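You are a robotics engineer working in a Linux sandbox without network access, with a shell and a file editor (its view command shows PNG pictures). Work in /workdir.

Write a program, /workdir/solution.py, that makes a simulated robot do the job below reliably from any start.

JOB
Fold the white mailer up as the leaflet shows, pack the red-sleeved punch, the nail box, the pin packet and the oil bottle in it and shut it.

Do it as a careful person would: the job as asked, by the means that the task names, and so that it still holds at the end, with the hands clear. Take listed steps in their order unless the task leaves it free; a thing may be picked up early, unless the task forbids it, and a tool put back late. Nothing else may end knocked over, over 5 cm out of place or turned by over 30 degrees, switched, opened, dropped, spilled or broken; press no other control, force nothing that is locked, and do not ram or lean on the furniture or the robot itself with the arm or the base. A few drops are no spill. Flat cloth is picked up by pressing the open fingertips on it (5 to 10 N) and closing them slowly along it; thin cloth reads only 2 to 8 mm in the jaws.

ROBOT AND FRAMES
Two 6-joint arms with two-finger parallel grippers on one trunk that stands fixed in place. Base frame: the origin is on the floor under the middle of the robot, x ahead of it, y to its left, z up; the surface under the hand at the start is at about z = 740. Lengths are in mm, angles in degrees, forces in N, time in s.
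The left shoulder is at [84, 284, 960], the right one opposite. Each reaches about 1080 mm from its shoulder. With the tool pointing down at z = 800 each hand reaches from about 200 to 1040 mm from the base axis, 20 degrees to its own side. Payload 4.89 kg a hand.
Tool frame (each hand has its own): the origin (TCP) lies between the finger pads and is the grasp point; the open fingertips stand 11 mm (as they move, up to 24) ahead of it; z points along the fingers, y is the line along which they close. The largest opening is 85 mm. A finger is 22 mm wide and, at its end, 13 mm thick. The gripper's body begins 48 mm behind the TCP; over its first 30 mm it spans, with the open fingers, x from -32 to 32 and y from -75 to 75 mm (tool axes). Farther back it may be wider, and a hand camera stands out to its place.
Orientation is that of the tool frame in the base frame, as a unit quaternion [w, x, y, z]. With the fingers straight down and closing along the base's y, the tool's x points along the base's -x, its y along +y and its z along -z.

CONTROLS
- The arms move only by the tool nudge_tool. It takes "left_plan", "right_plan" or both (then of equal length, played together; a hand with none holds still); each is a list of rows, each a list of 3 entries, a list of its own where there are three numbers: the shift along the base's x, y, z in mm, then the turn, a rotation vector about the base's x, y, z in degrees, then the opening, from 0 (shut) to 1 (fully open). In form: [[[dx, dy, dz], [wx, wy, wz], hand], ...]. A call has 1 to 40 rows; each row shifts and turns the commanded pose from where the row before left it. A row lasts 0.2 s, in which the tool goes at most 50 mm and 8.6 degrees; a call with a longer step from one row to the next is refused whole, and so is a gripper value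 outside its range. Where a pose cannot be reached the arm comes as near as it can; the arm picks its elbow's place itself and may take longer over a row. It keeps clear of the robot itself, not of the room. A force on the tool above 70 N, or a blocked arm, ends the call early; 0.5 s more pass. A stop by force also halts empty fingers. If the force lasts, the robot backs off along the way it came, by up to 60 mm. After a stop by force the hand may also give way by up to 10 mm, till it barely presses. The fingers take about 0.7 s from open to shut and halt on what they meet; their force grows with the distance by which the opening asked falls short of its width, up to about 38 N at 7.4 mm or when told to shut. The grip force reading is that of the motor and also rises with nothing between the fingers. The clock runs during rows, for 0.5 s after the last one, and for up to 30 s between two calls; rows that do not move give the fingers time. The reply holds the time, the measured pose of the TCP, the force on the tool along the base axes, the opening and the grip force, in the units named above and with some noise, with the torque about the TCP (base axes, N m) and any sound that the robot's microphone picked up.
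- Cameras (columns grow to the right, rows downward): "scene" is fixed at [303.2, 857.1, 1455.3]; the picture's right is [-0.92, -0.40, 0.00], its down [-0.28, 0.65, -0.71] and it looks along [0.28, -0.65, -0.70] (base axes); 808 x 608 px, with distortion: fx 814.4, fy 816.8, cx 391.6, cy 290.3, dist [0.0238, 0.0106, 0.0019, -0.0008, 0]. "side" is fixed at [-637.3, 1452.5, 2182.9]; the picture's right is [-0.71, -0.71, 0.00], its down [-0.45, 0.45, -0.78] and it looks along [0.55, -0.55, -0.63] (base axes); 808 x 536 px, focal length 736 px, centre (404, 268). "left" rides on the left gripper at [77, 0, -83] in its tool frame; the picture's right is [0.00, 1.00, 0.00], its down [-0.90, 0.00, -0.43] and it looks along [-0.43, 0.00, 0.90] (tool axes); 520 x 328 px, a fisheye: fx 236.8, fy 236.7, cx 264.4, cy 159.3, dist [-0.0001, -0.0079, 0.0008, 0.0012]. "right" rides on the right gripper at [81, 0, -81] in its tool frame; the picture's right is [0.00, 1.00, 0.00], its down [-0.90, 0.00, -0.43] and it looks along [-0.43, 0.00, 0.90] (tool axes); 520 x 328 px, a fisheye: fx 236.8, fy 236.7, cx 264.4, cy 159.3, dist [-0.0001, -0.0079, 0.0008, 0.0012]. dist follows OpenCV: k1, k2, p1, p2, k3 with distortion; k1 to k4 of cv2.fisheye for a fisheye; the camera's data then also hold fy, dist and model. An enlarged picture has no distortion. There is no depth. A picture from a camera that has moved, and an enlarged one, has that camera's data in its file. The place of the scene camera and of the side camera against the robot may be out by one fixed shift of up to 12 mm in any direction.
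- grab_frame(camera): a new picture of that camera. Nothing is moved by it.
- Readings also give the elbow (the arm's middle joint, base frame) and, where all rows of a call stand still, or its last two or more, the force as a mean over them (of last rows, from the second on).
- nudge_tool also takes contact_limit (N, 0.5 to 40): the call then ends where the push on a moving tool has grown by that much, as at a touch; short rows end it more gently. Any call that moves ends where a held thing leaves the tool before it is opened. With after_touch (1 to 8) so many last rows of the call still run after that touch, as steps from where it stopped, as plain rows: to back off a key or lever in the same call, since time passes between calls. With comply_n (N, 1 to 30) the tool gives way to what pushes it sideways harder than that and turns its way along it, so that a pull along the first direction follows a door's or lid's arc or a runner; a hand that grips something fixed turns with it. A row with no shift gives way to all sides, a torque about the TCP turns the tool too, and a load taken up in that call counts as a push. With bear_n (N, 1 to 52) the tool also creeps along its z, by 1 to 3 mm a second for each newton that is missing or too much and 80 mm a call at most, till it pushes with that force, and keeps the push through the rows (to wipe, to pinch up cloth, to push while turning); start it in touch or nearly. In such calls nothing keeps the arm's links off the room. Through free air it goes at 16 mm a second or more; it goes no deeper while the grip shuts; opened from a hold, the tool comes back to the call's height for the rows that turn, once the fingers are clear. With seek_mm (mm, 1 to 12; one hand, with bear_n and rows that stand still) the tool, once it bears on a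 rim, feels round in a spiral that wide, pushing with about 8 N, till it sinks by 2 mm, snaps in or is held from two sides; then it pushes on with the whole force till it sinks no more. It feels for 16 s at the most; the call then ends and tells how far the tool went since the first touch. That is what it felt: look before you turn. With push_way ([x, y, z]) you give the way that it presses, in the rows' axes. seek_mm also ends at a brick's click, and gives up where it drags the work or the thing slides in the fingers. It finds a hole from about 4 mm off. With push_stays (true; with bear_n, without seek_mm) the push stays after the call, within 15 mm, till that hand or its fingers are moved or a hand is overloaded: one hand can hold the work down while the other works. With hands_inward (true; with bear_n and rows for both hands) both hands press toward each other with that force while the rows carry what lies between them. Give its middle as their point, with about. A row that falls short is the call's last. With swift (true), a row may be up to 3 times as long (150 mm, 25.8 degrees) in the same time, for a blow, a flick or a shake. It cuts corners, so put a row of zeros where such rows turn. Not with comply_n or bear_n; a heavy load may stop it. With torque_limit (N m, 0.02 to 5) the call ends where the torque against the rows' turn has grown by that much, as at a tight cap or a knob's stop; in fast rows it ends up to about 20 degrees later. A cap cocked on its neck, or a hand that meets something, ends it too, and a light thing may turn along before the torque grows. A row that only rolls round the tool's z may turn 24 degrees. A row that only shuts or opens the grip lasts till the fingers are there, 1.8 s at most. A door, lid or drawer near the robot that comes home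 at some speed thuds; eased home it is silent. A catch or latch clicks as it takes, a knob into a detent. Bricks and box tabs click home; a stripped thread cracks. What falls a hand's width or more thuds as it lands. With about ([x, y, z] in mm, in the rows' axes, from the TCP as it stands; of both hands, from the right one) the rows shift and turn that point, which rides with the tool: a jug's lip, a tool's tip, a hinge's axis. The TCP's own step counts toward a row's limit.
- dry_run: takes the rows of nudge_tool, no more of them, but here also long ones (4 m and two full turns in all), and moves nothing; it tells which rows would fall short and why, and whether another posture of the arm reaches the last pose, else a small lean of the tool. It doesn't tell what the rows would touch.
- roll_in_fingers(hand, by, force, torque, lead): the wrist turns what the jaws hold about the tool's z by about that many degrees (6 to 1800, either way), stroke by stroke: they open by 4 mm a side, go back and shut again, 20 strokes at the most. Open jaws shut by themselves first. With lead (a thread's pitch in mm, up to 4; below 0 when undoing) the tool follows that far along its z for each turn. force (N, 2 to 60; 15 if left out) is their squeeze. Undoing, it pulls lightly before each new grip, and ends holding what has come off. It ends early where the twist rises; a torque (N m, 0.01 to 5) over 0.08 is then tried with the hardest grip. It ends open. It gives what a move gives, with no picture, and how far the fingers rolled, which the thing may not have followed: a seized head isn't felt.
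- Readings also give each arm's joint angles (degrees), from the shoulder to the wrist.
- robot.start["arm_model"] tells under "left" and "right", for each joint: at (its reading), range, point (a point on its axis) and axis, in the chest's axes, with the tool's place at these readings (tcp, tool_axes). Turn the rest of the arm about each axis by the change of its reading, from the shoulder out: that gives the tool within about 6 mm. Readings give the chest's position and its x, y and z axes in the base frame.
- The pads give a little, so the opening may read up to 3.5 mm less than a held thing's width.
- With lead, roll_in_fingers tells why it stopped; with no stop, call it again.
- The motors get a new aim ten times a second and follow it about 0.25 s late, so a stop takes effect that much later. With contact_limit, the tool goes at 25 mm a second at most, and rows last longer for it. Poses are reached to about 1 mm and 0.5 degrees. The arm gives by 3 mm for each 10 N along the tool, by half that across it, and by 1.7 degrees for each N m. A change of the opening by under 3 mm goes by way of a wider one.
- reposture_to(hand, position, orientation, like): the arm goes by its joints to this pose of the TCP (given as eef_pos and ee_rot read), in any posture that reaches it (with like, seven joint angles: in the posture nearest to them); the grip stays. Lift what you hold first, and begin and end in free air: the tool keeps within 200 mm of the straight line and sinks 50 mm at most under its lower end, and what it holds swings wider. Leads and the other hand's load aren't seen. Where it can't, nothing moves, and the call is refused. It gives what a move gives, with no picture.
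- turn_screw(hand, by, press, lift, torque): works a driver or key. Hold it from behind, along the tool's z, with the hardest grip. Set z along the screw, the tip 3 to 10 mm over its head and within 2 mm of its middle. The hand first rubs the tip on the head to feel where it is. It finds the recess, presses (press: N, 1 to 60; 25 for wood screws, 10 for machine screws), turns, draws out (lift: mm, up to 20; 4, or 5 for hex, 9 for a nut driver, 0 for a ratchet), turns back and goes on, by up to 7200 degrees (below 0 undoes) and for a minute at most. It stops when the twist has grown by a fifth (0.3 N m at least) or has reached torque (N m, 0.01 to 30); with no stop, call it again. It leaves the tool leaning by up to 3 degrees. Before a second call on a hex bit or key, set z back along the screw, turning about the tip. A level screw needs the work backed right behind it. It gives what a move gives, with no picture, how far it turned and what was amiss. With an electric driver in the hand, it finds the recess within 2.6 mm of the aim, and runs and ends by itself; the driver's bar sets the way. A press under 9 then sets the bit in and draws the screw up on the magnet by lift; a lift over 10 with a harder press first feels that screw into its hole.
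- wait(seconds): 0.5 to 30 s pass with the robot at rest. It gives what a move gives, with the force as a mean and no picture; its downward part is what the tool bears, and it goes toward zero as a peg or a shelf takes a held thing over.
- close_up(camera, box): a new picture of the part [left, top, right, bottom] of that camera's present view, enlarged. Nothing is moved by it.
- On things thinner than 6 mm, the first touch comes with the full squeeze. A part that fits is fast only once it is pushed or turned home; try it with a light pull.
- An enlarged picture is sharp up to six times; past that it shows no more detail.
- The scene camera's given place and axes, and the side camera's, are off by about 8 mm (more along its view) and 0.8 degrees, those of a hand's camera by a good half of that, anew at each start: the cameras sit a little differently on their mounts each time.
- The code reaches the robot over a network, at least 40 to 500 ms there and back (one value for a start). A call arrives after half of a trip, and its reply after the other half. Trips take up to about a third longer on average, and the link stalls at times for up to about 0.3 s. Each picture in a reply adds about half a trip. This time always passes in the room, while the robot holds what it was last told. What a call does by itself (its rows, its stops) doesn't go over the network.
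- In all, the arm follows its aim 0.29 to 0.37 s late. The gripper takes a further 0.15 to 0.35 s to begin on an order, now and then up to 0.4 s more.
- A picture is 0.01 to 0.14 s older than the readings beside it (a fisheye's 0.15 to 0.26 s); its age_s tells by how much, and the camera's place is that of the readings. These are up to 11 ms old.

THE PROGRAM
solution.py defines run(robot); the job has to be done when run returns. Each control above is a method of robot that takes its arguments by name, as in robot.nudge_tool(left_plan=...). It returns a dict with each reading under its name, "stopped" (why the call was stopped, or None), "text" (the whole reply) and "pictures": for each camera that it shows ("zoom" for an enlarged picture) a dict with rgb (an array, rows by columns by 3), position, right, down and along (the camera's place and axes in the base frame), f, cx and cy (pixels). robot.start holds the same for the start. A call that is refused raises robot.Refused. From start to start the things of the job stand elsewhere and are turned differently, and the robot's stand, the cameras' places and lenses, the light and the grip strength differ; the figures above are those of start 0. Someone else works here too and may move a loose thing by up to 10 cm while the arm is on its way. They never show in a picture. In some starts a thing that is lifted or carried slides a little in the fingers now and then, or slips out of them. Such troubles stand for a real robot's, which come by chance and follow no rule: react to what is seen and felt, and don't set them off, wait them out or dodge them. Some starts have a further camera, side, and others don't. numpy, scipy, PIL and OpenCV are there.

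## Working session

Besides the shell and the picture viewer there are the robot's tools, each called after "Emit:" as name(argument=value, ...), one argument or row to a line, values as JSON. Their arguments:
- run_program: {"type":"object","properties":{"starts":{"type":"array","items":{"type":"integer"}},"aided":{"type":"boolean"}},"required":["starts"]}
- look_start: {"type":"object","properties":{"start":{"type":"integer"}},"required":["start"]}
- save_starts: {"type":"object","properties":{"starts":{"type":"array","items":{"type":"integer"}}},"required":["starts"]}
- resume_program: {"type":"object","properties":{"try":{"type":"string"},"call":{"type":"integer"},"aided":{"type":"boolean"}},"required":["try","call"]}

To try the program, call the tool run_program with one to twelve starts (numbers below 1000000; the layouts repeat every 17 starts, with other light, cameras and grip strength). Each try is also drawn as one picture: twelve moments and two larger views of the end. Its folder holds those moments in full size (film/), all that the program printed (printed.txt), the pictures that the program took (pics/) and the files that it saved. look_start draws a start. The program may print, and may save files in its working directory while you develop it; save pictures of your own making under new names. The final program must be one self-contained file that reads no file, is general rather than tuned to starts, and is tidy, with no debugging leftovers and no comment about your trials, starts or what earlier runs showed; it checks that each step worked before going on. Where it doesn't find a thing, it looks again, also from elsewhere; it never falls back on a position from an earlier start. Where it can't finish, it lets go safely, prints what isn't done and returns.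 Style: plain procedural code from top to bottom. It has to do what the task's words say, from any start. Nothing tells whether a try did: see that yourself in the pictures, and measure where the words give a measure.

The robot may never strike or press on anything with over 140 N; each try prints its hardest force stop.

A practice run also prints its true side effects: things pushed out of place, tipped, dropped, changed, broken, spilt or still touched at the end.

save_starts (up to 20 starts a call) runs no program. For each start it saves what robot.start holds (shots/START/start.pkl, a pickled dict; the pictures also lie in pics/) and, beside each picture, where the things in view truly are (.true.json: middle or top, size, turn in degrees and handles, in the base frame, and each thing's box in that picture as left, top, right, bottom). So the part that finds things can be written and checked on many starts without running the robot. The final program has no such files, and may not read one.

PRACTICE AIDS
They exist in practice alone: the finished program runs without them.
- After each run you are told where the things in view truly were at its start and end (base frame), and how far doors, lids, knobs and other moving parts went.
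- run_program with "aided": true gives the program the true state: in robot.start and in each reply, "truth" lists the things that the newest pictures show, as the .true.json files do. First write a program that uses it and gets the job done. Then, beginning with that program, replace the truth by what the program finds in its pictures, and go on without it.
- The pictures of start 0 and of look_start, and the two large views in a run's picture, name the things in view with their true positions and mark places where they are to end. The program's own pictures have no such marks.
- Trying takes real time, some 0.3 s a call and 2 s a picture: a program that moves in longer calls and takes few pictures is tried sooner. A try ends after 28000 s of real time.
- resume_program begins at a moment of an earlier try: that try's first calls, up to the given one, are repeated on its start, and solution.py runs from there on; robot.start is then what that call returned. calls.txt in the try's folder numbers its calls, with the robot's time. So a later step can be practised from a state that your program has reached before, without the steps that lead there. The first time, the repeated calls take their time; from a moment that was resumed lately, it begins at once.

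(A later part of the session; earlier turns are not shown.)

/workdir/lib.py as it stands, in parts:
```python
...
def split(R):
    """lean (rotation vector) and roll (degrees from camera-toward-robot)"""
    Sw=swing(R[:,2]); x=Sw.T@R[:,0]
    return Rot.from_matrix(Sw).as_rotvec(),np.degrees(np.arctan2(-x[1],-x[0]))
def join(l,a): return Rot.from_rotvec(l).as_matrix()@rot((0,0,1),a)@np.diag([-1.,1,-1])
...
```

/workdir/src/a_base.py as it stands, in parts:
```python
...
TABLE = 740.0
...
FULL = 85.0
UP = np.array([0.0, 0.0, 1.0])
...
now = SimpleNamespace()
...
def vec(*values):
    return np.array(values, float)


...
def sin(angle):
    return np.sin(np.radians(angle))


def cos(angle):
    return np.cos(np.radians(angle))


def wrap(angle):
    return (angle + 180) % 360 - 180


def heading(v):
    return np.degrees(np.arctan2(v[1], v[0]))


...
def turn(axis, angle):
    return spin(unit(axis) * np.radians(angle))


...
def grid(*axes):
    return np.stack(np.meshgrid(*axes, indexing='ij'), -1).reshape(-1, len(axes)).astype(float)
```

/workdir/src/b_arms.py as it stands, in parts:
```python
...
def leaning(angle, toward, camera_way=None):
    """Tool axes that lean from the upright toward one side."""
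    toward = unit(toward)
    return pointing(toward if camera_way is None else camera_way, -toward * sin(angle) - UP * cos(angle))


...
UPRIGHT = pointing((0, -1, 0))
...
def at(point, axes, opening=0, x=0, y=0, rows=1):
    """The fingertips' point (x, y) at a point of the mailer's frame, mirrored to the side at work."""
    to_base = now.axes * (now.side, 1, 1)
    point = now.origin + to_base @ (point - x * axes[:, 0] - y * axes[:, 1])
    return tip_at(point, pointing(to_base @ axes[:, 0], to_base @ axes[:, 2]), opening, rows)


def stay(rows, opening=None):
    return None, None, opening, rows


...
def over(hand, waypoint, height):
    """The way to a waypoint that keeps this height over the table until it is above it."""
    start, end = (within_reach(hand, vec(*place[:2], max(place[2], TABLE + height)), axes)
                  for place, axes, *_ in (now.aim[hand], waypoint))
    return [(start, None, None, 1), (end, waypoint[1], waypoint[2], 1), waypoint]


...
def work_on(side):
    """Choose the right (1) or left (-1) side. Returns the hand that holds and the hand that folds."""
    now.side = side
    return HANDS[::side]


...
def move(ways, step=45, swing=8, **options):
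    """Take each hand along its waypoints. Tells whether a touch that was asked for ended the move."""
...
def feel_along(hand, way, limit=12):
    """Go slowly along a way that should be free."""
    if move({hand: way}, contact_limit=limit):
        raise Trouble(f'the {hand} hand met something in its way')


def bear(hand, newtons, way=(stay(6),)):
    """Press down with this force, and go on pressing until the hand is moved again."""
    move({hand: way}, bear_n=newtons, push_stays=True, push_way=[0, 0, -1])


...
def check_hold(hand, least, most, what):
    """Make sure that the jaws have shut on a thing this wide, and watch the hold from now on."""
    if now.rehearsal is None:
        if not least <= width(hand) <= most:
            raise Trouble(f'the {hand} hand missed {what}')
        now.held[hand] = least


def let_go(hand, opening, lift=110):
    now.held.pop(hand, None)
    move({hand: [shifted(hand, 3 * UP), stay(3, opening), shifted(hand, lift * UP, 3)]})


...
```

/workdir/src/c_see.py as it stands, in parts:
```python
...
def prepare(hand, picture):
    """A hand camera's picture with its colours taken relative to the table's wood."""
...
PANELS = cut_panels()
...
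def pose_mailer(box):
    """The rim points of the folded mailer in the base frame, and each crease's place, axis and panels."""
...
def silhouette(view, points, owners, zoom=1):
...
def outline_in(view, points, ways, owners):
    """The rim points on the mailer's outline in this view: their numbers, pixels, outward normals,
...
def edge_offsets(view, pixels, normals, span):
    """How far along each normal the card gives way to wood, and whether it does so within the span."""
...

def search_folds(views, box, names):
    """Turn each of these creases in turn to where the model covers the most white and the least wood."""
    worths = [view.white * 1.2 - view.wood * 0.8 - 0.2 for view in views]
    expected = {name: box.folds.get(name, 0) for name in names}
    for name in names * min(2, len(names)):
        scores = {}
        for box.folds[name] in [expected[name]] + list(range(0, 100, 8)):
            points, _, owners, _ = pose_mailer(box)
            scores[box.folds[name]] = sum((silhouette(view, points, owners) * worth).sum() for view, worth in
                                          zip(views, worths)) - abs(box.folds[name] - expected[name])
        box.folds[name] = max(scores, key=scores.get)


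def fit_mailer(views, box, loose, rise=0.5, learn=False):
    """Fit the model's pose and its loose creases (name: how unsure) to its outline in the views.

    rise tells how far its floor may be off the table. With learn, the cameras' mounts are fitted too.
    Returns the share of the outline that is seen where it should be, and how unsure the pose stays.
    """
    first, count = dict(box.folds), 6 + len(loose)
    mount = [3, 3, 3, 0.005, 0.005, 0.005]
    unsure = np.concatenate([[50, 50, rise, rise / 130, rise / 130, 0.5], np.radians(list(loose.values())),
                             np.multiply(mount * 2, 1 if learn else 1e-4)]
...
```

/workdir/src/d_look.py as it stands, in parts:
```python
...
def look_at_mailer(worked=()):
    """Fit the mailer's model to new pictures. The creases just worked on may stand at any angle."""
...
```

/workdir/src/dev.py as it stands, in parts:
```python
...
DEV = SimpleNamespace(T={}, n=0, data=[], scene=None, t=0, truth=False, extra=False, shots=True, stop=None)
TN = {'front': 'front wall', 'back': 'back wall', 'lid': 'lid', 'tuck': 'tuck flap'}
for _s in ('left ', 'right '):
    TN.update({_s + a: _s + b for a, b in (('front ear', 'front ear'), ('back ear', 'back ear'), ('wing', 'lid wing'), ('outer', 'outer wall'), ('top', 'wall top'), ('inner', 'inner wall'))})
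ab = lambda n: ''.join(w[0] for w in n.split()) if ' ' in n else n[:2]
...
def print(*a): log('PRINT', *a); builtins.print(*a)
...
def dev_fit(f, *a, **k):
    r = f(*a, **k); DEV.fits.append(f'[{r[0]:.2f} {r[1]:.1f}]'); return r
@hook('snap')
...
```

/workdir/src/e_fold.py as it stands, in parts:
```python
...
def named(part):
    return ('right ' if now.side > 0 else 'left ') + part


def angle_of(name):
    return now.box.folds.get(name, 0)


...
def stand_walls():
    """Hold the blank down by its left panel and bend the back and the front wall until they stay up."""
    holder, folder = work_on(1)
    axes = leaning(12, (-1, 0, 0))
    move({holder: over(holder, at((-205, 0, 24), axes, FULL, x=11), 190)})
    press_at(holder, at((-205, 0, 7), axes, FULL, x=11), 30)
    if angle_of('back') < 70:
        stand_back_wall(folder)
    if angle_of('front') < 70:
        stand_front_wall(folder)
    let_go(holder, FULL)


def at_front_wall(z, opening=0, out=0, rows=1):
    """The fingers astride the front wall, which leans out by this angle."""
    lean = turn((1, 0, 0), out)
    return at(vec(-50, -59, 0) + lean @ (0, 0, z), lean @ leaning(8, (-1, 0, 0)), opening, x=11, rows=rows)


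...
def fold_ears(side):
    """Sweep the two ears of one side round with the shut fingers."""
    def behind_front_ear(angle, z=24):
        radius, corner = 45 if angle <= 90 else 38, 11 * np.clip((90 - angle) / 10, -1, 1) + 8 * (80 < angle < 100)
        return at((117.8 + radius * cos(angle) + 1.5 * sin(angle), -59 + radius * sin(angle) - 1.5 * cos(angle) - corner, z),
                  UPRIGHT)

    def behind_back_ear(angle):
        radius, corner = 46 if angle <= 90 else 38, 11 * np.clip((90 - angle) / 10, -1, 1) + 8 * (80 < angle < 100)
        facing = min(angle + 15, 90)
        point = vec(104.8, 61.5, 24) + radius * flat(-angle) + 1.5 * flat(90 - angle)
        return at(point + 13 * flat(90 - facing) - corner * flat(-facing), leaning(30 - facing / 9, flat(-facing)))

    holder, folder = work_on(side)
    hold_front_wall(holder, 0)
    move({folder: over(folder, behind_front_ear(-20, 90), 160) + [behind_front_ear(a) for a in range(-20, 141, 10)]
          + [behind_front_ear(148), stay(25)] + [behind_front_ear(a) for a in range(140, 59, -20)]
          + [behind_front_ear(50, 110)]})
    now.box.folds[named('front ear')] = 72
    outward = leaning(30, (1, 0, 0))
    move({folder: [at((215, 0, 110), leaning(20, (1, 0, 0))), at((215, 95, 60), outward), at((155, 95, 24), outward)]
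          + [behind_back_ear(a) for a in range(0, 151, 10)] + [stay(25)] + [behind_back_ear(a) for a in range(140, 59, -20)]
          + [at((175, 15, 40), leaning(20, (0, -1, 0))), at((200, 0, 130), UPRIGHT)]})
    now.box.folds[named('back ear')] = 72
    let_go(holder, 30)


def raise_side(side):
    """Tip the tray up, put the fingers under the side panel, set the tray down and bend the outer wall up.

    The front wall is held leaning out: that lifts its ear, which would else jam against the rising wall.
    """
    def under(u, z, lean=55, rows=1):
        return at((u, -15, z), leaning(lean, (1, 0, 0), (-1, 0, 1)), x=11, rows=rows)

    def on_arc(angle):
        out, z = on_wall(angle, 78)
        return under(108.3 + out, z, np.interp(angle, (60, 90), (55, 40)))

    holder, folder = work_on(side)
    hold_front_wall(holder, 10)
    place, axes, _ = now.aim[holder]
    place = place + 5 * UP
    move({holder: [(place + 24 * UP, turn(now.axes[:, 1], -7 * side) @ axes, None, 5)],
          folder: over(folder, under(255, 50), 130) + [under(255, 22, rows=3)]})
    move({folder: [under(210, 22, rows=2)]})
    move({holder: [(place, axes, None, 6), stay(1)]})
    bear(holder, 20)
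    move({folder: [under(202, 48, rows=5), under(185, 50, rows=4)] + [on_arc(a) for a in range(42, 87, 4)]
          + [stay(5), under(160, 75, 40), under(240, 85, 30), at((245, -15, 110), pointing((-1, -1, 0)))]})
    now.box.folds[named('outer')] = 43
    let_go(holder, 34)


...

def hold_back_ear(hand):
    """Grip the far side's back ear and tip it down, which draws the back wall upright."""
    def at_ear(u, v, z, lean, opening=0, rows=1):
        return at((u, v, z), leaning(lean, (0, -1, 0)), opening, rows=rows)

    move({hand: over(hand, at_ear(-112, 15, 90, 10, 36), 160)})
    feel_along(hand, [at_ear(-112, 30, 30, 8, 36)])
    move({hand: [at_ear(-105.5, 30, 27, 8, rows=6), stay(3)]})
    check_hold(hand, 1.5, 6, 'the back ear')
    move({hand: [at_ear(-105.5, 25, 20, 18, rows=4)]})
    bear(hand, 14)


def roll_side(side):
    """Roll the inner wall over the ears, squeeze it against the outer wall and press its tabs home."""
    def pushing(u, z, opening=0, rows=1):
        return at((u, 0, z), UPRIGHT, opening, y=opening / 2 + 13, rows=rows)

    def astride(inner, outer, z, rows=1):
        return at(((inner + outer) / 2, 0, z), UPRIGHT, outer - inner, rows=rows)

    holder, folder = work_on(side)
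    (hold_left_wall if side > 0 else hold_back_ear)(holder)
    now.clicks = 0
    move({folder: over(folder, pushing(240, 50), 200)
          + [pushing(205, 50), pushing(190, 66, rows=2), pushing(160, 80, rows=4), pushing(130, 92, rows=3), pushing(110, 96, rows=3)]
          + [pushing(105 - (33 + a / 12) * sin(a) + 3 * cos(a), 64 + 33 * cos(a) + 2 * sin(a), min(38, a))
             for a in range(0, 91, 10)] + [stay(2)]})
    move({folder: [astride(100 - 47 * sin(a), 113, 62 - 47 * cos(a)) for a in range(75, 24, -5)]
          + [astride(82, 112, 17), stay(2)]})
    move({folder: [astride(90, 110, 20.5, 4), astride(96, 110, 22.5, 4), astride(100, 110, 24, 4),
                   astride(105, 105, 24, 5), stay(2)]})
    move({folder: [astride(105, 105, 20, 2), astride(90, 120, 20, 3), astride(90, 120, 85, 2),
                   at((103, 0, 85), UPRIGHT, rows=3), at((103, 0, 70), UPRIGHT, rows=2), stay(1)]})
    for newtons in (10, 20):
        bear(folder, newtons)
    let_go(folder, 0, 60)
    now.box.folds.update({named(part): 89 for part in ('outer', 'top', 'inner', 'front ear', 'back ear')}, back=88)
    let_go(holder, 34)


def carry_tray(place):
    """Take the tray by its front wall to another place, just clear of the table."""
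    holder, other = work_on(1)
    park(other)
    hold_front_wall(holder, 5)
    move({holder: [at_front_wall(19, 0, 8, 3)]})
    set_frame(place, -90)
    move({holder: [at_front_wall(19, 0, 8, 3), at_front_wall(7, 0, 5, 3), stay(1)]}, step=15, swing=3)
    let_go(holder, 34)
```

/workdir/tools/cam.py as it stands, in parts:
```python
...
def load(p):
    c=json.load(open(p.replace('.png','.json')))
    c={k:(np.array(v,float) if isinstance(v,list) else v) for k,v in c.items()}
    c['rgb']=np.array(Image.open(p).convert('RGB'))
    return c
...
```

```bash
cd /workdir; cat tools/t1.py | head -40; ./lg 050 200 | head -50; grep -n "" runs/051*/calls.txt | sed -n '200,230p' | cut -c1-120
```

```text
import sys,pickle,glob,time
exec(open('src/a_base.py').read()+open('src/c_see.py').read())
from PIL import Image
def overlay(view,box,z=2):
    im=cv2.resize(view.lens['rgb'],None,fx=z,fy=z,interpolation=cv2.INTER_CUBIC)
    P,Wy,O,_=pose_mailer(box); k,q,n,g=outline_in(view,P,Wy,O); off,f=edge_offsets(view,q,n,2)
    for p,o,ok in zip(q,off,f): cv2.circle(im,tuple(np.rint((p+.5)*z-.5).astype(int)),1,(0,255,0) if ok and abs(o)<1.2 else (255,0,0),-1)
    return im
def reset(): now.wood={}; now.mount={h:np.zeros(6) for h in HANDS}; now.calibrated=False
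def show(b): return f"{np.round(b.origin,1)} {heading(b.axes[:,0]):.2f} tilt {np.degrees(np.arccos(b.axes[2,2])):.1f}"
if __name__=='__main__':
  np.set_printoptions(suppress=True,linewidth=200)
  for f in sorted(glob.glob('runs/04[89]*/survey.pkl')):
    d=pickle.load(open(f,'rb')); reset(); V=[prepare(v['h'],v['pic']) for v in d['D']]
    box=SimpleNamespace(origin=vec(640,0,TABLE),axes=np.eye(3),folds={})
    t=time.time(); search_mailer(V[1:2],box,300,180,15); t1=time.time(); search_mailer(V[:2],box,18,6,6); a=show(box)
    r=fit_mailer(V[:2],box,{},6); m=[t for t in d['D'][1]['truth'] if t['name']=='white mailer'][0]
    print(f,m['centre'],m['yaw'],'|',a,'|',show(box),np.round(r,2),f'{t1-t:.1f} {time.time()-t1:.1f}')
    for v in V: v.slip[:]=0
    r=fit_mailer(V[4:],box,{},.5,True); print('   cal',show(box),np.round(r,2),[np.round(now.mount[h]*[1,1,1,57,57,57],2) for h in HANDS]); now.calibrated=True
    print('   slips',np.round(np.std([v.slip*[1,1,1,57,57,57] for v in V[4:]],0),2))
    for v in V[:4]:
        r=fit_mailer([v],box,{}); print('      ',show(box),np.round(r,2))
    if '12' in f: Image.fromarray(np.hstack([overlay(V[i],box,2)[:,150:900] for i in (5,7)])).save('v/s.png')
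050_start3 11:16
12 24s calibrate at 609,-106 57.3 err 0.2,0.2,-0.3 0.3  [0.99 2.7] [1.00 0.4]
18 32s things punch 519,-434 m2.6 h32 err -4.6,-3.1 0 | nail box 613,370 m2.6 h22 err -1.2,-0.6 -180 | pin packet 509,262 m2.9 h18 err 1.9,0.9 179 | oil bottle 623,275 m3.8 h18 err -0.2,1.1 1
18 32s place 570,-20
18 32s place 590,30
18 32s place 590,30
18 32s shift oil bottle 655,270 60
20 42s   spot oil bottle 620,274 m2.6 h18 err 1.4,-2.2 0
27 61s shift pin packet 460,225 60
29 68s   spot pin packet 507,261 m1.9 h18 err 1.6,-0.8 -180
44 96s look at 609,-106 57.3 err -0.0,0.4,-0.1 0.3  [1.00 0.7]
59 143s look at 569,-19 -89.9 err -0.0,-0.7,-0.2 0.1  [1.00 0.6]
68 163s calibrate at 570,-19 -89.9 err 0.0,-0.4,0.5 0.1  [1.00 0.4]
90 234s look at 570,-17 -90.0 err 0.7,-0.7,-0.2 -0.0 fr=34/31 ba=26/25 [1.01 0.7]
108 308s look at 573,-16 -89.5 err -0.1,-0.7,-0.4 0.5 fr=88/84 ba=83/82 [0.84 0.7]
124 366s look at 575,-15 -90.2 err -0.6,-1.2,-0.4 -0.2 rfe=71/68 rbe=74/69 [0.90 0.7]
140 426s look at 578,-15 -89.9 err 0.2,-1.0,-0.5 0.1 lfe=72/74 lbe=77/69 [0.89 0.7]
158 476s look at 580,-14 -89.4 err 1.0,-1.0,-0.6 0.6 lo=44/2 lt=1/59 [0.76 0.7]
176 525s look at 583,-13 -89.8 err 0.8,-1.1,-0.8 0.2 lo=5/2 [0.91 0.7]
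194 574s look at 583,-12 -89.8 err 1.0,-1.6,-0.3 0.2 lo=4/3 [0.90 0.7]
197 583s PRINT Stopped because not folded far enough: left outer. Not done: folding the mailer, packing the punch, packing the nail box, packing the pin packet, packing the oil bottle, shutting the li
Stopped because not folded far enough: left outer. Not done: folding the mailer, packing the punch, packing the nail box, packing the pin packet, packing the oil bottle, shutting the lid.
200:200 525.9 s nudge_tool
201:201 526.0 s grab_frame
202:202 526.1 s grab_frame
203:203 530.1 s nudge_tool
204:204 530.2 s grab_frame
205:205 530.3 s grab_frame
206:206 530.5 s close_up
207:207 533.6 s nudge_tool
208:208 536.9 s nudge_tool
209:209 539.4 s nudge_tool
210:210 540.9 s nudge_tool
211:211 542.9 s nudge_tool
212:212 551.6 s nudge_tool
213:213 555.2 s nudge_tool
214:214 562.0 s nudge_tool
215:215 566.6 s nudge_tool
216:216 568.5 s nudge_tool
217:217 570.4 s nudge_tool
218:218 572.6 s nudge_tool
219:219 575.9 s nudge_tool
220:220 578.8 s nudge_tool
221:221 578.9 s grab_frame
222:222 579.0 s grab_frame
223:223 583.6 s nudge_tool
224:224 583.7 s grab_frame
225:225 583.8 s grab_frame
226:226 583.9 s close_up
227:227 587.1 s nudge_tool
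228:228 590.4 s nudge_tool
229:229 592.9 s nudge_tool
230:230 594.4 s nudge_tool
```

```bash
cd /workdir; cat > tools/ev.py <<'E'
"""offline check of look_at_mailer on saved data: tools/ev.py RUN... [-v n]"""
import sys,pickle,glob,time,copy
exec(''.join(open(f).read() for f in sorted(glob.glob('src/[a-i]_*.py'))))
from PIL import Image
TN = {'front': 'front wall', 'back': 'back wall', 'lid': 'lid', 'tuck': 'tuck flap'}
for _s in ('left ', 'right '):
    TN.update({_s + a: _s + b for a, b in (('front ear', 'front ear'), ('back ear', 'back ear'), ('wing', 'lid wing'), ('outer', 'outer wall'), ('top', 'wall top'), ('inner', 'inner wall'))})
ab = lambda n: ''.join(w[0] for w in n.split()) if ' ' in n else n[:2]
def stream(f):
    out=[]
    with open(f,'rb') as h:
        while True:
            try: out.append(pickle.load(h))
            except EOFError: return out
def looks(run):
    for f in sorted(glob.glob(f'runs/{run}*/data.pkl')):
        cur=None
        for r in stream(f)+[dict(kind='end')]:
            if r['kind']=='view':
                if cur and len(cur['views'])<6 and r['n']-cur['last']<=3: cur['views'].append(r); cur['last']=r['n']
            else:
                if cur and cur['views']: yield cur
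                cur=dict(r,views=[],last=r['n']+1,run=f.split('/')[1]) if r['kind']=='look' else None
def overlay(view,box,z=2):
    im=cv2.resize(view.lens['rgb'],None,fx=z,fy=z,interpolation=cv2.INTER_CUBIC)
    P,Wy,O,_=pose_mailer(box); k,q,n,g=outline_in(view,P,Wy,O); off,f=edge_offsets(view,q,n,2)
    for p,o,ok in zip(q,off,f): cv2.circle(im,tuple(np.rint((p+.5)*z-.5).astype(int)),1,(0,255,0) if ok and abs(o)<1.2 else (255,0,0),-1)
    return im
def setup(L):
    now.wood={}; now.mount=copy.deepcopy(L['mount']); now.calibrated=True; now.rehearsal=None
    now.box=SimpleNamespace(**copy.deepcopy(L['prior'])); now.origin,now.axes=now.box.origin,now.box.axes
    return [prepare(v['hand'],v['pic']) for v in L['views']]
def line(L,b):
    T=L['views'][-1]['T']; m=T.get('white mailer')
    if not m: return ' '.join(f"{ab(n)}={b.folds.get(n,0):.0f}" for n in b.folds)
    A=turn(UP,m['yaw']); e=A.T@(b.origin-vec(*m['centre'][:2],TABLE))
    tf={n:T[t]['now'] for n,t in TN.items() if t in T}
    return f"err {e[0]:.1f},{e[1]:.1f} {wrap(heading(b.axes[:,0])-m['yaw']):.1f} "+' '.join(f"{ab(n)}={b.folds.get(n,0):.0f}/{tf[n]:.0f}" for n in tf if n in L['worked'] or abs(b.folds.get(n,0)-tf[n])>6)
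if __name__=='__main__':
    args=sys.argv[1:]; show=None
    if '-v' in args: i=args.index('-v'); show=int(args[i+1]); args=args[:i]
    for run in args:
        for L in looks(run):
            if show and L['n']!=show: continue
            V=setup(L); pairs=[V[i:i+2] for i in range(0,len(V),2)]; used=[]; fits=[]
            def look(st):
                used.append(pairs[min(len(used),len(pairs)-1)]); return used[-1]
            ff=fit_mailer
            def fit_mailer(*a,**k):
                r=ff(*a,**k); fits.append(f'[{r[0]:.2f} {r[1]:.1f}]'); return r
            t=time.time()
            try: look_at_mailer(L['worked']); s=''
            except Trouble as e: s='TROUBLE'
            fit_mailer=ff
            print(L['run'],L['n'],line(L,now.box),*fits,s,f'{time.time()-t:.1f}s')
            if show: Image.fromarray(np.hstack([overlay(v,now.box,2)[:,120:920] for v in used[-1]])).save('v/s.png')
E
python3 tools/ev.py 050 051
```

```text
050_start3 36 err -0.0,0.4 0.3  [1.00 0.7]  0.2s
050_start3 52 err -0.0,-0.7 0.1  [1.00 0.6]  0.2s
050_start3 83 err 0.7,-0.7 -0.0 fr=34/31 ba=26/25 [1.01 0.7]  0.5s
050_start3 101 err -0.1,-0.7 0.5 fr=88/84 ba=83/82 [0.84 0.7]  0.5s
050_start3 117 err -0.6,-1.2 -0.2 rfe=71/68 rbe=74/69 [0.90 0.7]  0.4s
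050_start3 133 err 0.2,-1.0 0.1 lfe=72/74 lbe=77/69 [0.89 0.7]  0.5s
050_start3 151 err 1.0,-1.0 0.6 lo=44/2 lt=1/59 [0.76 0.7]  0.3s
050_start3 169 err 0.8,-1.1 0.2 lo=5/2 [0.91 0.7]  0.2s
050_start3 187 err 1.0,-1.6 0.2 lo=4/3 [0.90 0.7]  0.3s
051_start12 36 err 0.1,-0.1 0.0  [1.01 0.6]  0.2s
051_start12 53 err 1.2,0.1 -0.1  [1.00 0.6]  0.2s
051_start12 68 err 0.8,-0.8 0.1  [1.00 0.6]  0.2s
051_start12 99 err -0.7,-0.2 0.3 fr=32/30 ba=29/28 [1.00 0.7]  0.6s
051_start12 117 err -0.6,-0.0 0.0 fr=88/85 ba=83/82 lfe=1/-8 rfe=-0/-8 [0.93 0.7]  0.6s
051_start12 133 err -1.4,-0.9 0.2 rfe=72/77 rbe=72/67 [0.96 0.7]  0.6s
051_start12 149 err -0.5,-0.6 0.3 lfe=72/69 lbe=78/68 [0.96 0.7]  0.6s
051_start12 167 err 1.9,-0.3 -0.4 lfe=69/86 lbe=70/80 lo=39/40 lt=3/1 [0.93 0.7]  0.6s
051_start12 182 err -0.9,-1.2 0.0  [0.97 0.7]  0.2s
051_start12 199 err -1.3,-0.1 0.3 rfe=77/87 rbe=68/80 ro=38/38 rt=3/1 [0.94 0.7]  0.6s
051_start12 219 err -0.2,-1.3 0.1 lbe=89/80 lo=51/50 lt=49/41 li=85/62 ro=31/38 [0.90 0.7]  0.8s
051_start12 236 err -1.5,0.2 0.3 ba=82/92 lbe=80/88 lo=47/51 lt=42/42 li=63/62 [0.91 0.7]  0.8s
051_start12 254 err -0.5,-0.4 -0.7 ba=84/92 lo=48/49 lt=47/42 li=59/62 [0.87 0.7]  0.8s
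```

```bash
cd /workdir; python3 - <<'E'
import re
p='src/c_see.py'; s=open(p).read()
old=s[s.index('def search_folds'):s.index('def fit_mailer')]
new='''def search_folds(views, box, names):
    """Turn each of these creases in turn to where the model covers the most white and the least wood.

    The next panel is tried both turning along and keeping its direction.
    """
    worths = [view.white * 1.2 - view.wood * 0.8 - 0.2 for view in views]
    expected = {name: box.folds.setdefault(name, 0) for name in names}

    def score(folds):
        points, _, owners, _ = pose_mailer(SimpleNamespace(origin=box.origin, axes=box.axes, folds=folds))
        return (sum((silhouette(view, points, owners) * worth).sum() for view, worth in zip(views, worths))
                - sum(abs(folds[name] - expected[name]) for name in names))

    for name in names * min(2, len(names)):
        options = [{**box.folds, name: angle} for angle in (box.folds[name], expected[name], *range(0, 100, 8))]
        for child in (child for child in names if PANELS[child][0] == name):
            both = box.folds[name] + box.folds[child]
            options += [{**box.folds, name: angle, child: both - angle} for angle in range(0, 100, 8) if -8 < both - angle < 100]
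        box.folds = max(options, key=score)


'''
s=s.replace(old,new); open(p,'w').write(s)
E
python3 tools/ev.py 050 051 | grep -v "0.2s"; python3 tools/ev.py 051 -v 219
```

```text
050_start3 36 err -0.0,0.4 0.3  [1.00 0.7]  0.1s
050_start3 52 err -0.0,-0.7 0.1  [1.00 0.6]  0.1s
050_start3 83 err 0.7,-0.7 -0.0 fr=34/31 ba=26/25 [1.01 0.7]  0.3s
050_start3 101 err -0.1,-0.7 0.5 fr=88/84 ba=83/82 [0.84 0.7]  0.3s
050_start3 117 err -0.6,-1.2 -0.2 rfe=71/68 rbe=74/69 [0.90 0.7]  0.3s
050_start3 133 err 0.2,-1.0 0.1 lfe=72/74 lbe=77/69 [0.89 0.7]  0.3s
050_start3 187 err 1.0,-1.6 0.2 lo=4/3 [0.90 0.7]  0.3s
051_start12 36 err 0.1,-0.1 0.0  [1.01 0.6]  0.1s
051_start12 53 err 1.2,0.1 -0.1  [1.00 0.6]  0.1s
051_start12 68 err 0.8,-0.8 0.1  [1.00 0.6]  0.1s
051_start12 99 err -0.7,-0.2 0.3 fr=32/30 ba=29/28 [1.00 0.7]  0.4s
051_start12 117 err -0.6,-0.0 0.0 fr=88/85 ba=83/82 lfe=1/-8 rfe=-0/-8 [0.93 0.7]  0.5s
051_start12 133 err -1.4,-0.9 0.2 rfe=72/77 rbe=72/67 [0.96 0.7]  0.5s
051_start12 149 err -0.5,-0.6 0.3 lfe=72/69 lbe=78/68 [0.96 0.7]  0.5s
051_start12 167 err 1.9,-0.3 -0.4 lfe=69/86 lbe=70/80 lo=39/40 lt=3/1 [0.92 0.7]  0.5s
051_start12 199 err -1.3,-0.1 0.3 rfe=77/87 rbe=68/80 ro=38/38 rt=4/1 [0.94 0.7]  0.5s
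051_start12 219 err -0.2,-1.3 0.1 lbe=89/80 lo=51/50 lt=49/41 li=85/62 ro=31/38 [0.90 0.7]  0.7s
051_start12 236 err -1.5,0.2 0.3 ba=82/92 lbe=80/88 lo=47/51 lt=42/42 li=63/62 [0.91 0.7]  0.8s
051_start12 254 err -0.5,-0.4 -0.7 ba=84/92 lo=48/49 lt=47/42 li=59/62 [0.87 0.7]  0.8s
051_start12 219 err -0.2,-1.3 0.1 lbe=89/80 lo=51/50 lt=49/41 li=85/62 ro=31/38 [0.90 0.7]  0.7s
```

View /workdir/v/s.png

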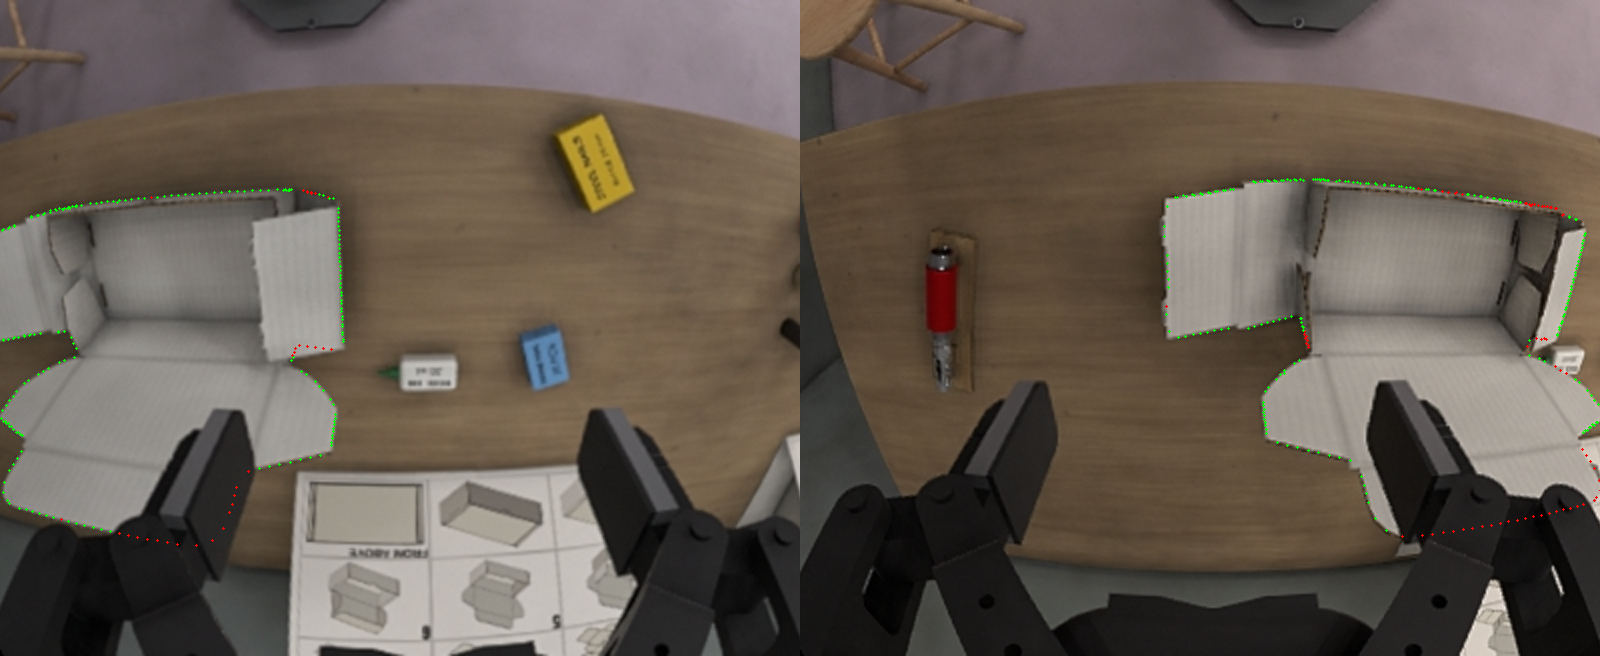

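```bash
cd /workdir; python3 tools/ev.py 050 | sed -n 7,8p; python3 - <<'E'
p='src/e_fold.py'; s=open(p).read()
s=s.replace('''    now.box.folds[named('outer')] = 43
    let_go(holder, 34)
''','''    move({holder: [at_front_wall(7, 0, -1, 5), stay(1)]})
    now.box.folds.update({named('outer'): 40, named('front ear'): 86, named('back ear'): 80})
    let_go(holder, 34)
''')
old=s[s.index('def hold_back_ear'):s.index('def carry_tray')]
new='''def hold_back_ear(hand):
    """Grip the far side's back ear and tip it down, which draws the back wall upright."""
    def at_ear(u, v, z, lean, opening=0, rows=1):
        return at((u, v, z), leaning(lean, (0, -1, 0)), opening, rows=rows)

    move({hand: over(hand, at_ear(-111, 15, 90, 10, 32), 160)})
    feel_along(hand, [at_ear(-111, 30, 36, 3, 32)])
    move({hand: [at_ear(-105.5, 30, 34, 3, rows=6), stay(3)]})
    check_hold(hand, 1.5, 6, 'the back ear')
    move({hand: [at_ear(-105.5, 23, 26, 20, rows=5)]})
    bear(hand, 16)


def roll_side(side):
    """Roll the inner wall over the ears, squeeze it against the outer wall and press its tabs home."""
    def pushing(u, z, opening=0, lean=0, rows=1):
        return at((u, 0, z), leaning(lean, (1, 0, 0), (0, -1, 0)), opening, y=-opening / 2, rows=rows)

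    def beyond(u, z, opening=0, rows=1):
        return at((u, 0, z), UPRIGHT, opening, y=opening / 2 + 13, rows=rows)

    def astride(inner, outer, z, rows=1):
        return at(((inner + outer) / 2, 0, z), UPRIGHT, outer - inner, rows=rows)

    holder, folder = work_on(side)
    (hold_left_wall if side > 0 else hold_back_ear)(holder)
    if angle_of(named('top')) + angle_of(named('inner')) < 70:
        move({folder: over(folder, beyond(240, 50), 200)
              + [beyond(205, 50), beyond(190, 66, rows=2), beyond(160, 80, rows=4), beyond(130, 92, rows=3), beyond(110, 96, rows=3)]
              + [beyond(105 - (33 + a / 12) * sin(a) + 3 * cos(a), 64 + 33 * cos(a) + 2 * sin(a), min(38, a))
                 for a in range(0, 91, 10)] + [stay(2)] + [astride(100 - 47 * sin(a), 113, 62 - 47 * cos(a)) for a in (75, 70)]})
    else:
        move({folder: over(folder, pushing(165, 90, FULL, 25), 200)
              + [pushing(160, 38, FULL, 25, 4), pushing(111, 46, FULL, 25, 8), pushing(111, 46, 55, 25, 3), astride(57, 113, 42, 6)]})
    move({folder: [astride(100 - 47 * sin(a), 113, 62 - 47 * cos(a)) for a in range(65, 24, -5)] + [astride(82, 112, 17), stay(2)]})
    now.clicks = 0
    now.box.folds.update({named(part): 89 for part in ('outer', 'top', 'inner', 'front ear', 'back ear')}, back=88)
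    move({folder: [astride(90, 110, 20.5, 4), astride(96, 110, 22.5, 4), astride(100, 110, 24, 4),
                   astride(105, 105, 24, 5), stay(2)]})
    move({folder: [astride(105, 105, 12, 5), stay(1)]})
    move({folder: [astride(98, 112, 18, 5), astride(90, 120, 85, 2)]})
    for v, newtons in ((0, 20), (-28, 30), (28, 30)):
        above, on = (at((103, v, z), leaning(10, (0, -1, 0)), rows=3) for z in (85, 71))
        move({folder: [above, on, stay(1)]})
        bear(folder, newtons / 2)
        bear(folder, newtons)
        move({folder: [above]})
        if now.clicks > 1:
            break
    let_go(holder, 14)


'''
s=s.replace(old,new); open(p,'w').write(s)
E
python3 - <<'E'
exec(open('/workdir/src/a_base.py').read())
np.set_printoptions(precision=2,suppress=True)
E
cat tools/mock2.py
```

```text
050_start3 151 err 1.0,-1.0 0.6 lo=44/2 lt=1/59 [0.76 0.7]  0.4s
050_start3 169 err 0.8,-1.1 0.2 lo=5/2 [0.91 0.7]  0.2s
"""mock2.py [-k] layouts... : runs solution.py's planning with true places and an IK-only robot"""
import sys,os,re,time,numpy as np
sys.path.insert(0,os.path.dirname(__file__)); import kin
from mock import segd, Robot as Base
from scipy.spatial.transform import Rotation as Rot
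np.set_printoptions(suppress=True,linewidth=200)
def layouts():
    L={}
    for l in open('/workdir/v/layouts.txt'):
        if l[0]!=' ': cur=L[int(l.split()[0])]={}; continue
        m=re.match(r'\s+([a-z -]+) (\[.*?\]) (\[.*?\]) (\S+)',l)
        if m: cur[m[1]]=(np.array(eval(m[2])),float(m[4]))
    for k,v in {4:(840,400),8:(880,400),9:(900,450)}.items(): L[k].setdefault('leaflet',(np.array([*v,873.]),-90))
    return L
IK='-k' in sys.argv
class Robot(Base):
    def nudge_tool(s,left_plan=None,right_plan=None,**kw):
        G=s.G; s.n+=1; f=sys._getframe(); names=[]
        while f: names.append(f.f_code.co_name); f=f.f_back
        at='<'.join(n for n in names[2:5] if not n.startswith('<')); n=len(left_plan or right_plan); s.t+=n*.2+.9; P={h:[] for h in s.q}
        for i in range(n):
            for h,pl in (('left',left_plan),('right',right_plan)):
                if not pl: continue
                d,w,g=pl[i]; assert np.linalg.norm(d)<=50 and np.linalg.norm(w)<=8.6
                if 'contact_limit' in kw: s.t+=max(0,np.linalg.norm(d)/25-.2)
                p,R,_=s.P[h]; s.P[h]=[p+d,Rot.from_rotvec(np.radians(w)).as_matrix()@R,g]; P[h].append((*s.P[h][:2],g*85))
                if not IK: continue
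                q,e=kin.ik(h,*s.P[h][:2],s.q[h]); s.q[h]=q; T=f'{h} q={np.round(q).astype(int).tolist()}'
                if e>1.5: s.warn((at,h,'SHORT'),e,T)
                elif q[2]<18: s.warn((at,h,'stretch'),-q[2],T)
                if q[2]>152: s.warn((at,h,'curl'),q[2],T)
                if abs(q[4])<12 or abs(q[4])>165: s.warn((at,h,'wrist'),1,T)
                s.err=max(s.err,abs(G['wrap'](abs(G['posture'](h,*s.P[h][:2])[1])-abs(q[5]))) if e<1.5 else 0)
            if IK and i%2==0:
                c=min((segd(a,b,c,d)-r-k,n,m) for n,a,b,r in s.caps('left') for m,c,d,k in s.caps('right'))
                if c[0]<10: s.warn((at,'near'),-c[0],f'{c[1]}-{c[2]}')
        now=G['now']
        if hasattr(now,'fixed'):
            skip=[x for x in now.things if any(k in at for k in ('pick','thing','set_down','put_in','pack'))]
            H=G['with_things'](now.fixed) if not skip else now.fixed
            key=H.sum()
            if key!=s.key: s.key,s.field=key,G['field_of'](H)
            for h in P:
                if P[h]:
                    m,r,st=G['hand_balls'](h,*map(np.array,zip(*P[h]))); c=(r-G['gap'](s.field,m)); i=np.unravel_index(c.argmax(),c.shape)
                    if c.max()>-8: s.warn((at,h,'room'),c.max(),f'ball {i[1]} {np.round(m[i])}')
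                    if st.max()>5: s.warn((at,h,'strain'),st.max(),'')
        return s.reply()
    def warn(s,k,v,txt):
        if k not in s.w or v>s.w[k][0]: s.w[k]=(v,txt)
def trial(k,lay):
    G={}; exec(open('/workdir/solution.py').read().split('# DEV')[0],G); now=G['now']; NS=G['SimpleNamespace']; flat=G['flat']; out=[]
    r=Robot(0,0); r.G=G; r.t=0; r.key=None; r.err=0
    def find_blank():
        c,y=lay['white mailer']; G['set_frame'](c,y); now.box=NS(origin=now.origin,axes=now.axes,folds={}); G['go_to'](G['STATIONS'][0])
    def survey():
        now.box.origin,now.box.axes=now.origin,now.axes
        for n,(_,size) in G['THINGS'].items():
            c,y=lay[n if n!='punch' else 'red-sleeved punch']; now.things[n]=NS(centre=c-flat(y)*{'punch':27,'oil bottle':10}.get(n,0),way=flat(y),size=size)
        C=G['CELLS']; c,y=lay['leaflet']; d=C-c; a=d@flat(y); b=d@flat(y+90)+96
        now.fixed=(np.clip(1.5*b,20,280)*((abs(a)<210)&(b>0))+85*((C[...,1]>640)&(C[...,0]>470))).clip(0,280).astype(np.float32)
        edge=min(430,min(v[0][0] for v in lay.values())-25); now.inland=G['distance_from'](C[...,0]<edge)
    def look_at_mailer(worked=()):
        now.box.origin,now.box.axes=now.origin,now.axes; G['go_to'](G['beside_mailer']()); r.t+=2
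    def wrapf(name,fmt):
        f=G[name]
        def g(*a):
            t=time.time(); v=f(*a)
            if now.rehearsal is None: out.append(fmt(a,v))
            return v
        G[name]=g
    G.update(find_blank=find_blank,survey=survey,look_at_mailer=look_at_mailer,calibrate=lambda:None,snap=lambda h:None,spot_thing=lambda n,v,near=None:now.things[n],check_hold=lambda *a:None,is_in_tray=lambda *a:True,print=lambda *a:out.append(str(a[0])[:60]))
    wrapf('choose_place',lambda a,v:str(np.round(v).astype(int).tolist())); wrapf('shift_thing',lambda a,v:f'{a[0][:3]}->{a[1][:2].astype(int).tolist()}')
    wrapf('pinch_slots',lambda a,v:f'{a[0][0]}{now.side:+d}@{np.round(now.origin[:2]).astype(int).tolist()}')
    t=time.time(); G['run'](r); print(k,' '.join(out),f'| {r.n} calls {r.t:.0f}s cpu {time.time()-t:.0f} rollerr {r.err:.0f}')
    for key,v in r.w.items(): print('    ',*key,f'{v[0]:.0f}',v[1])
if __name__=='__main__':
    L=layouts()
    for k in [int(a) for a in sys.argv[1:] if a!='-k'] or L: trial(k,L[k])
```

```bash
cd /workdir; python3 - <<'E'
p='src/c_see.py'; s=open(p).read()
old=s[s.index('def search_folds'):s.index('def fit_mailer')]
new='''def search_folds(views, box, names):
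    """Turn each of these creases, and the next one with it, to where the model covers the most white and the least wood."""
    worths = [view.white * 1.2 - view.wood * 0.8 - 0.2 for view in views]
    expected = {name: box.folds.setdefault(name, 0) for name in names}

    def score(folds):
        points, _, owners, _ = pose_mailer(SimpleNamespace(origin=box.origin, axes=box.axes, folds=folds))
        return (sum((silhouette(view, points, owners) * worth).sum() for view, worth in zip(views, worths))
                - sum(abs(folds[name] - expected[name]) for name in names))

    for name in names:
        options = [{**box.folds, name: angle, child: next_angle} for child in names if PANELS[child][0] == name
                   for angle, next_angle in grid(range(0, 91, 15), range(0, 91, 15))]
        box.folds = max([box.folds] + options, key=score)
    for name in names * 2:
        box.folds = max([box.folds] + [{**box.folds, name: angle} for angle in range(0, 100, 8)], key=score)


'''
s=s.replace(old,new); open(p,'w').write(s)
E
python3 tools/ev.py 050 051 | grep "=";python3 tools/ev.py 050 -v 151
```

```text
050_start3 83 err 0.7,-0.7 -0.0 fr=34/31 ba=26/25 [1.01 0.7]  0.4s
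050_start3 101 err -0.1,-0.7 0.5 fr=88/84 ba=83/82 [0.84 0.7]  0.4s
050_start3 117 err -0.6,-1.2 -0.2 rfe=71/68 rbe=74/69 [0.90 0.7]  0.4s
050_start3 133 err 0.2,-1.0 0.1 lfe=72/74 lbe=77/69 [0.89 0.7]  0.4s
050_start3 151 err 1.0,-1.0 0.6 lo=44/2 lt=1/59 [0.76 0.7]  0.3s
050_start3 169 err 0.8,-1.1 0.2 lo=5/2 [0.91 0.7]  0.3s
050_start3 187 err 1.0,-1.6 0.2 lo=4/3 [0.90 0.7]  0.3s
051_start12 99 err -0.7,-0.2 0.3 fr=32/30 ba=29/28 [1.00 0.7]  0.4s
051_start12 117 err -0.6,-0.0 0.0 fr=88/85 ba=83/82 lfe=1/-8 rfe=-0/-8 [0.93 0.7]  0.4s
051_start12 133 err -1.4,-0.9 0.2 rfe=72/77 rbe=72/67 [0.96 0.7]  0.4s
051_start12 149 err -0.5,-0.6 0.3 lfe=72/69 lbe=78/68 [0.96 0.7]  0.4s
051_start12 167 err 1.9,-0.3 -0.4 lfe=69/86 lbe=70/80 lo=39/40 lt=3/1 [0.93 0.7]  0.6s
051_start12 199 err -1.3,-0.1 0.3 rfe=77/87 rbe=68/80 ro=38/38 rt=3/1 [0.94 0.7]  0.7s
051_start12 219 err -0.5,-1.3 0.1 lbe=89/80 lo=51/50 lt=56/41 li=84/62 ro=32/38 [0.90 0.7]  0.8s
051_start12 236 err -1.6,0.2 0.3 ba=82/92 lbe=80/88 lo=47/51 lt=40/42 li=65/62 [0.91 0.7]  0.8s
051_start12 254 err -0.5,-0.4 -0.7 ba=84/92 lo=48/49 lt=41/42 li=66/62 [0.86 0.7]  0.9s
050_start3 151 err 1.0,-1.0 0.6 lo=44/2 lt=1/59 [0.76 0.7]  0.2s
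```

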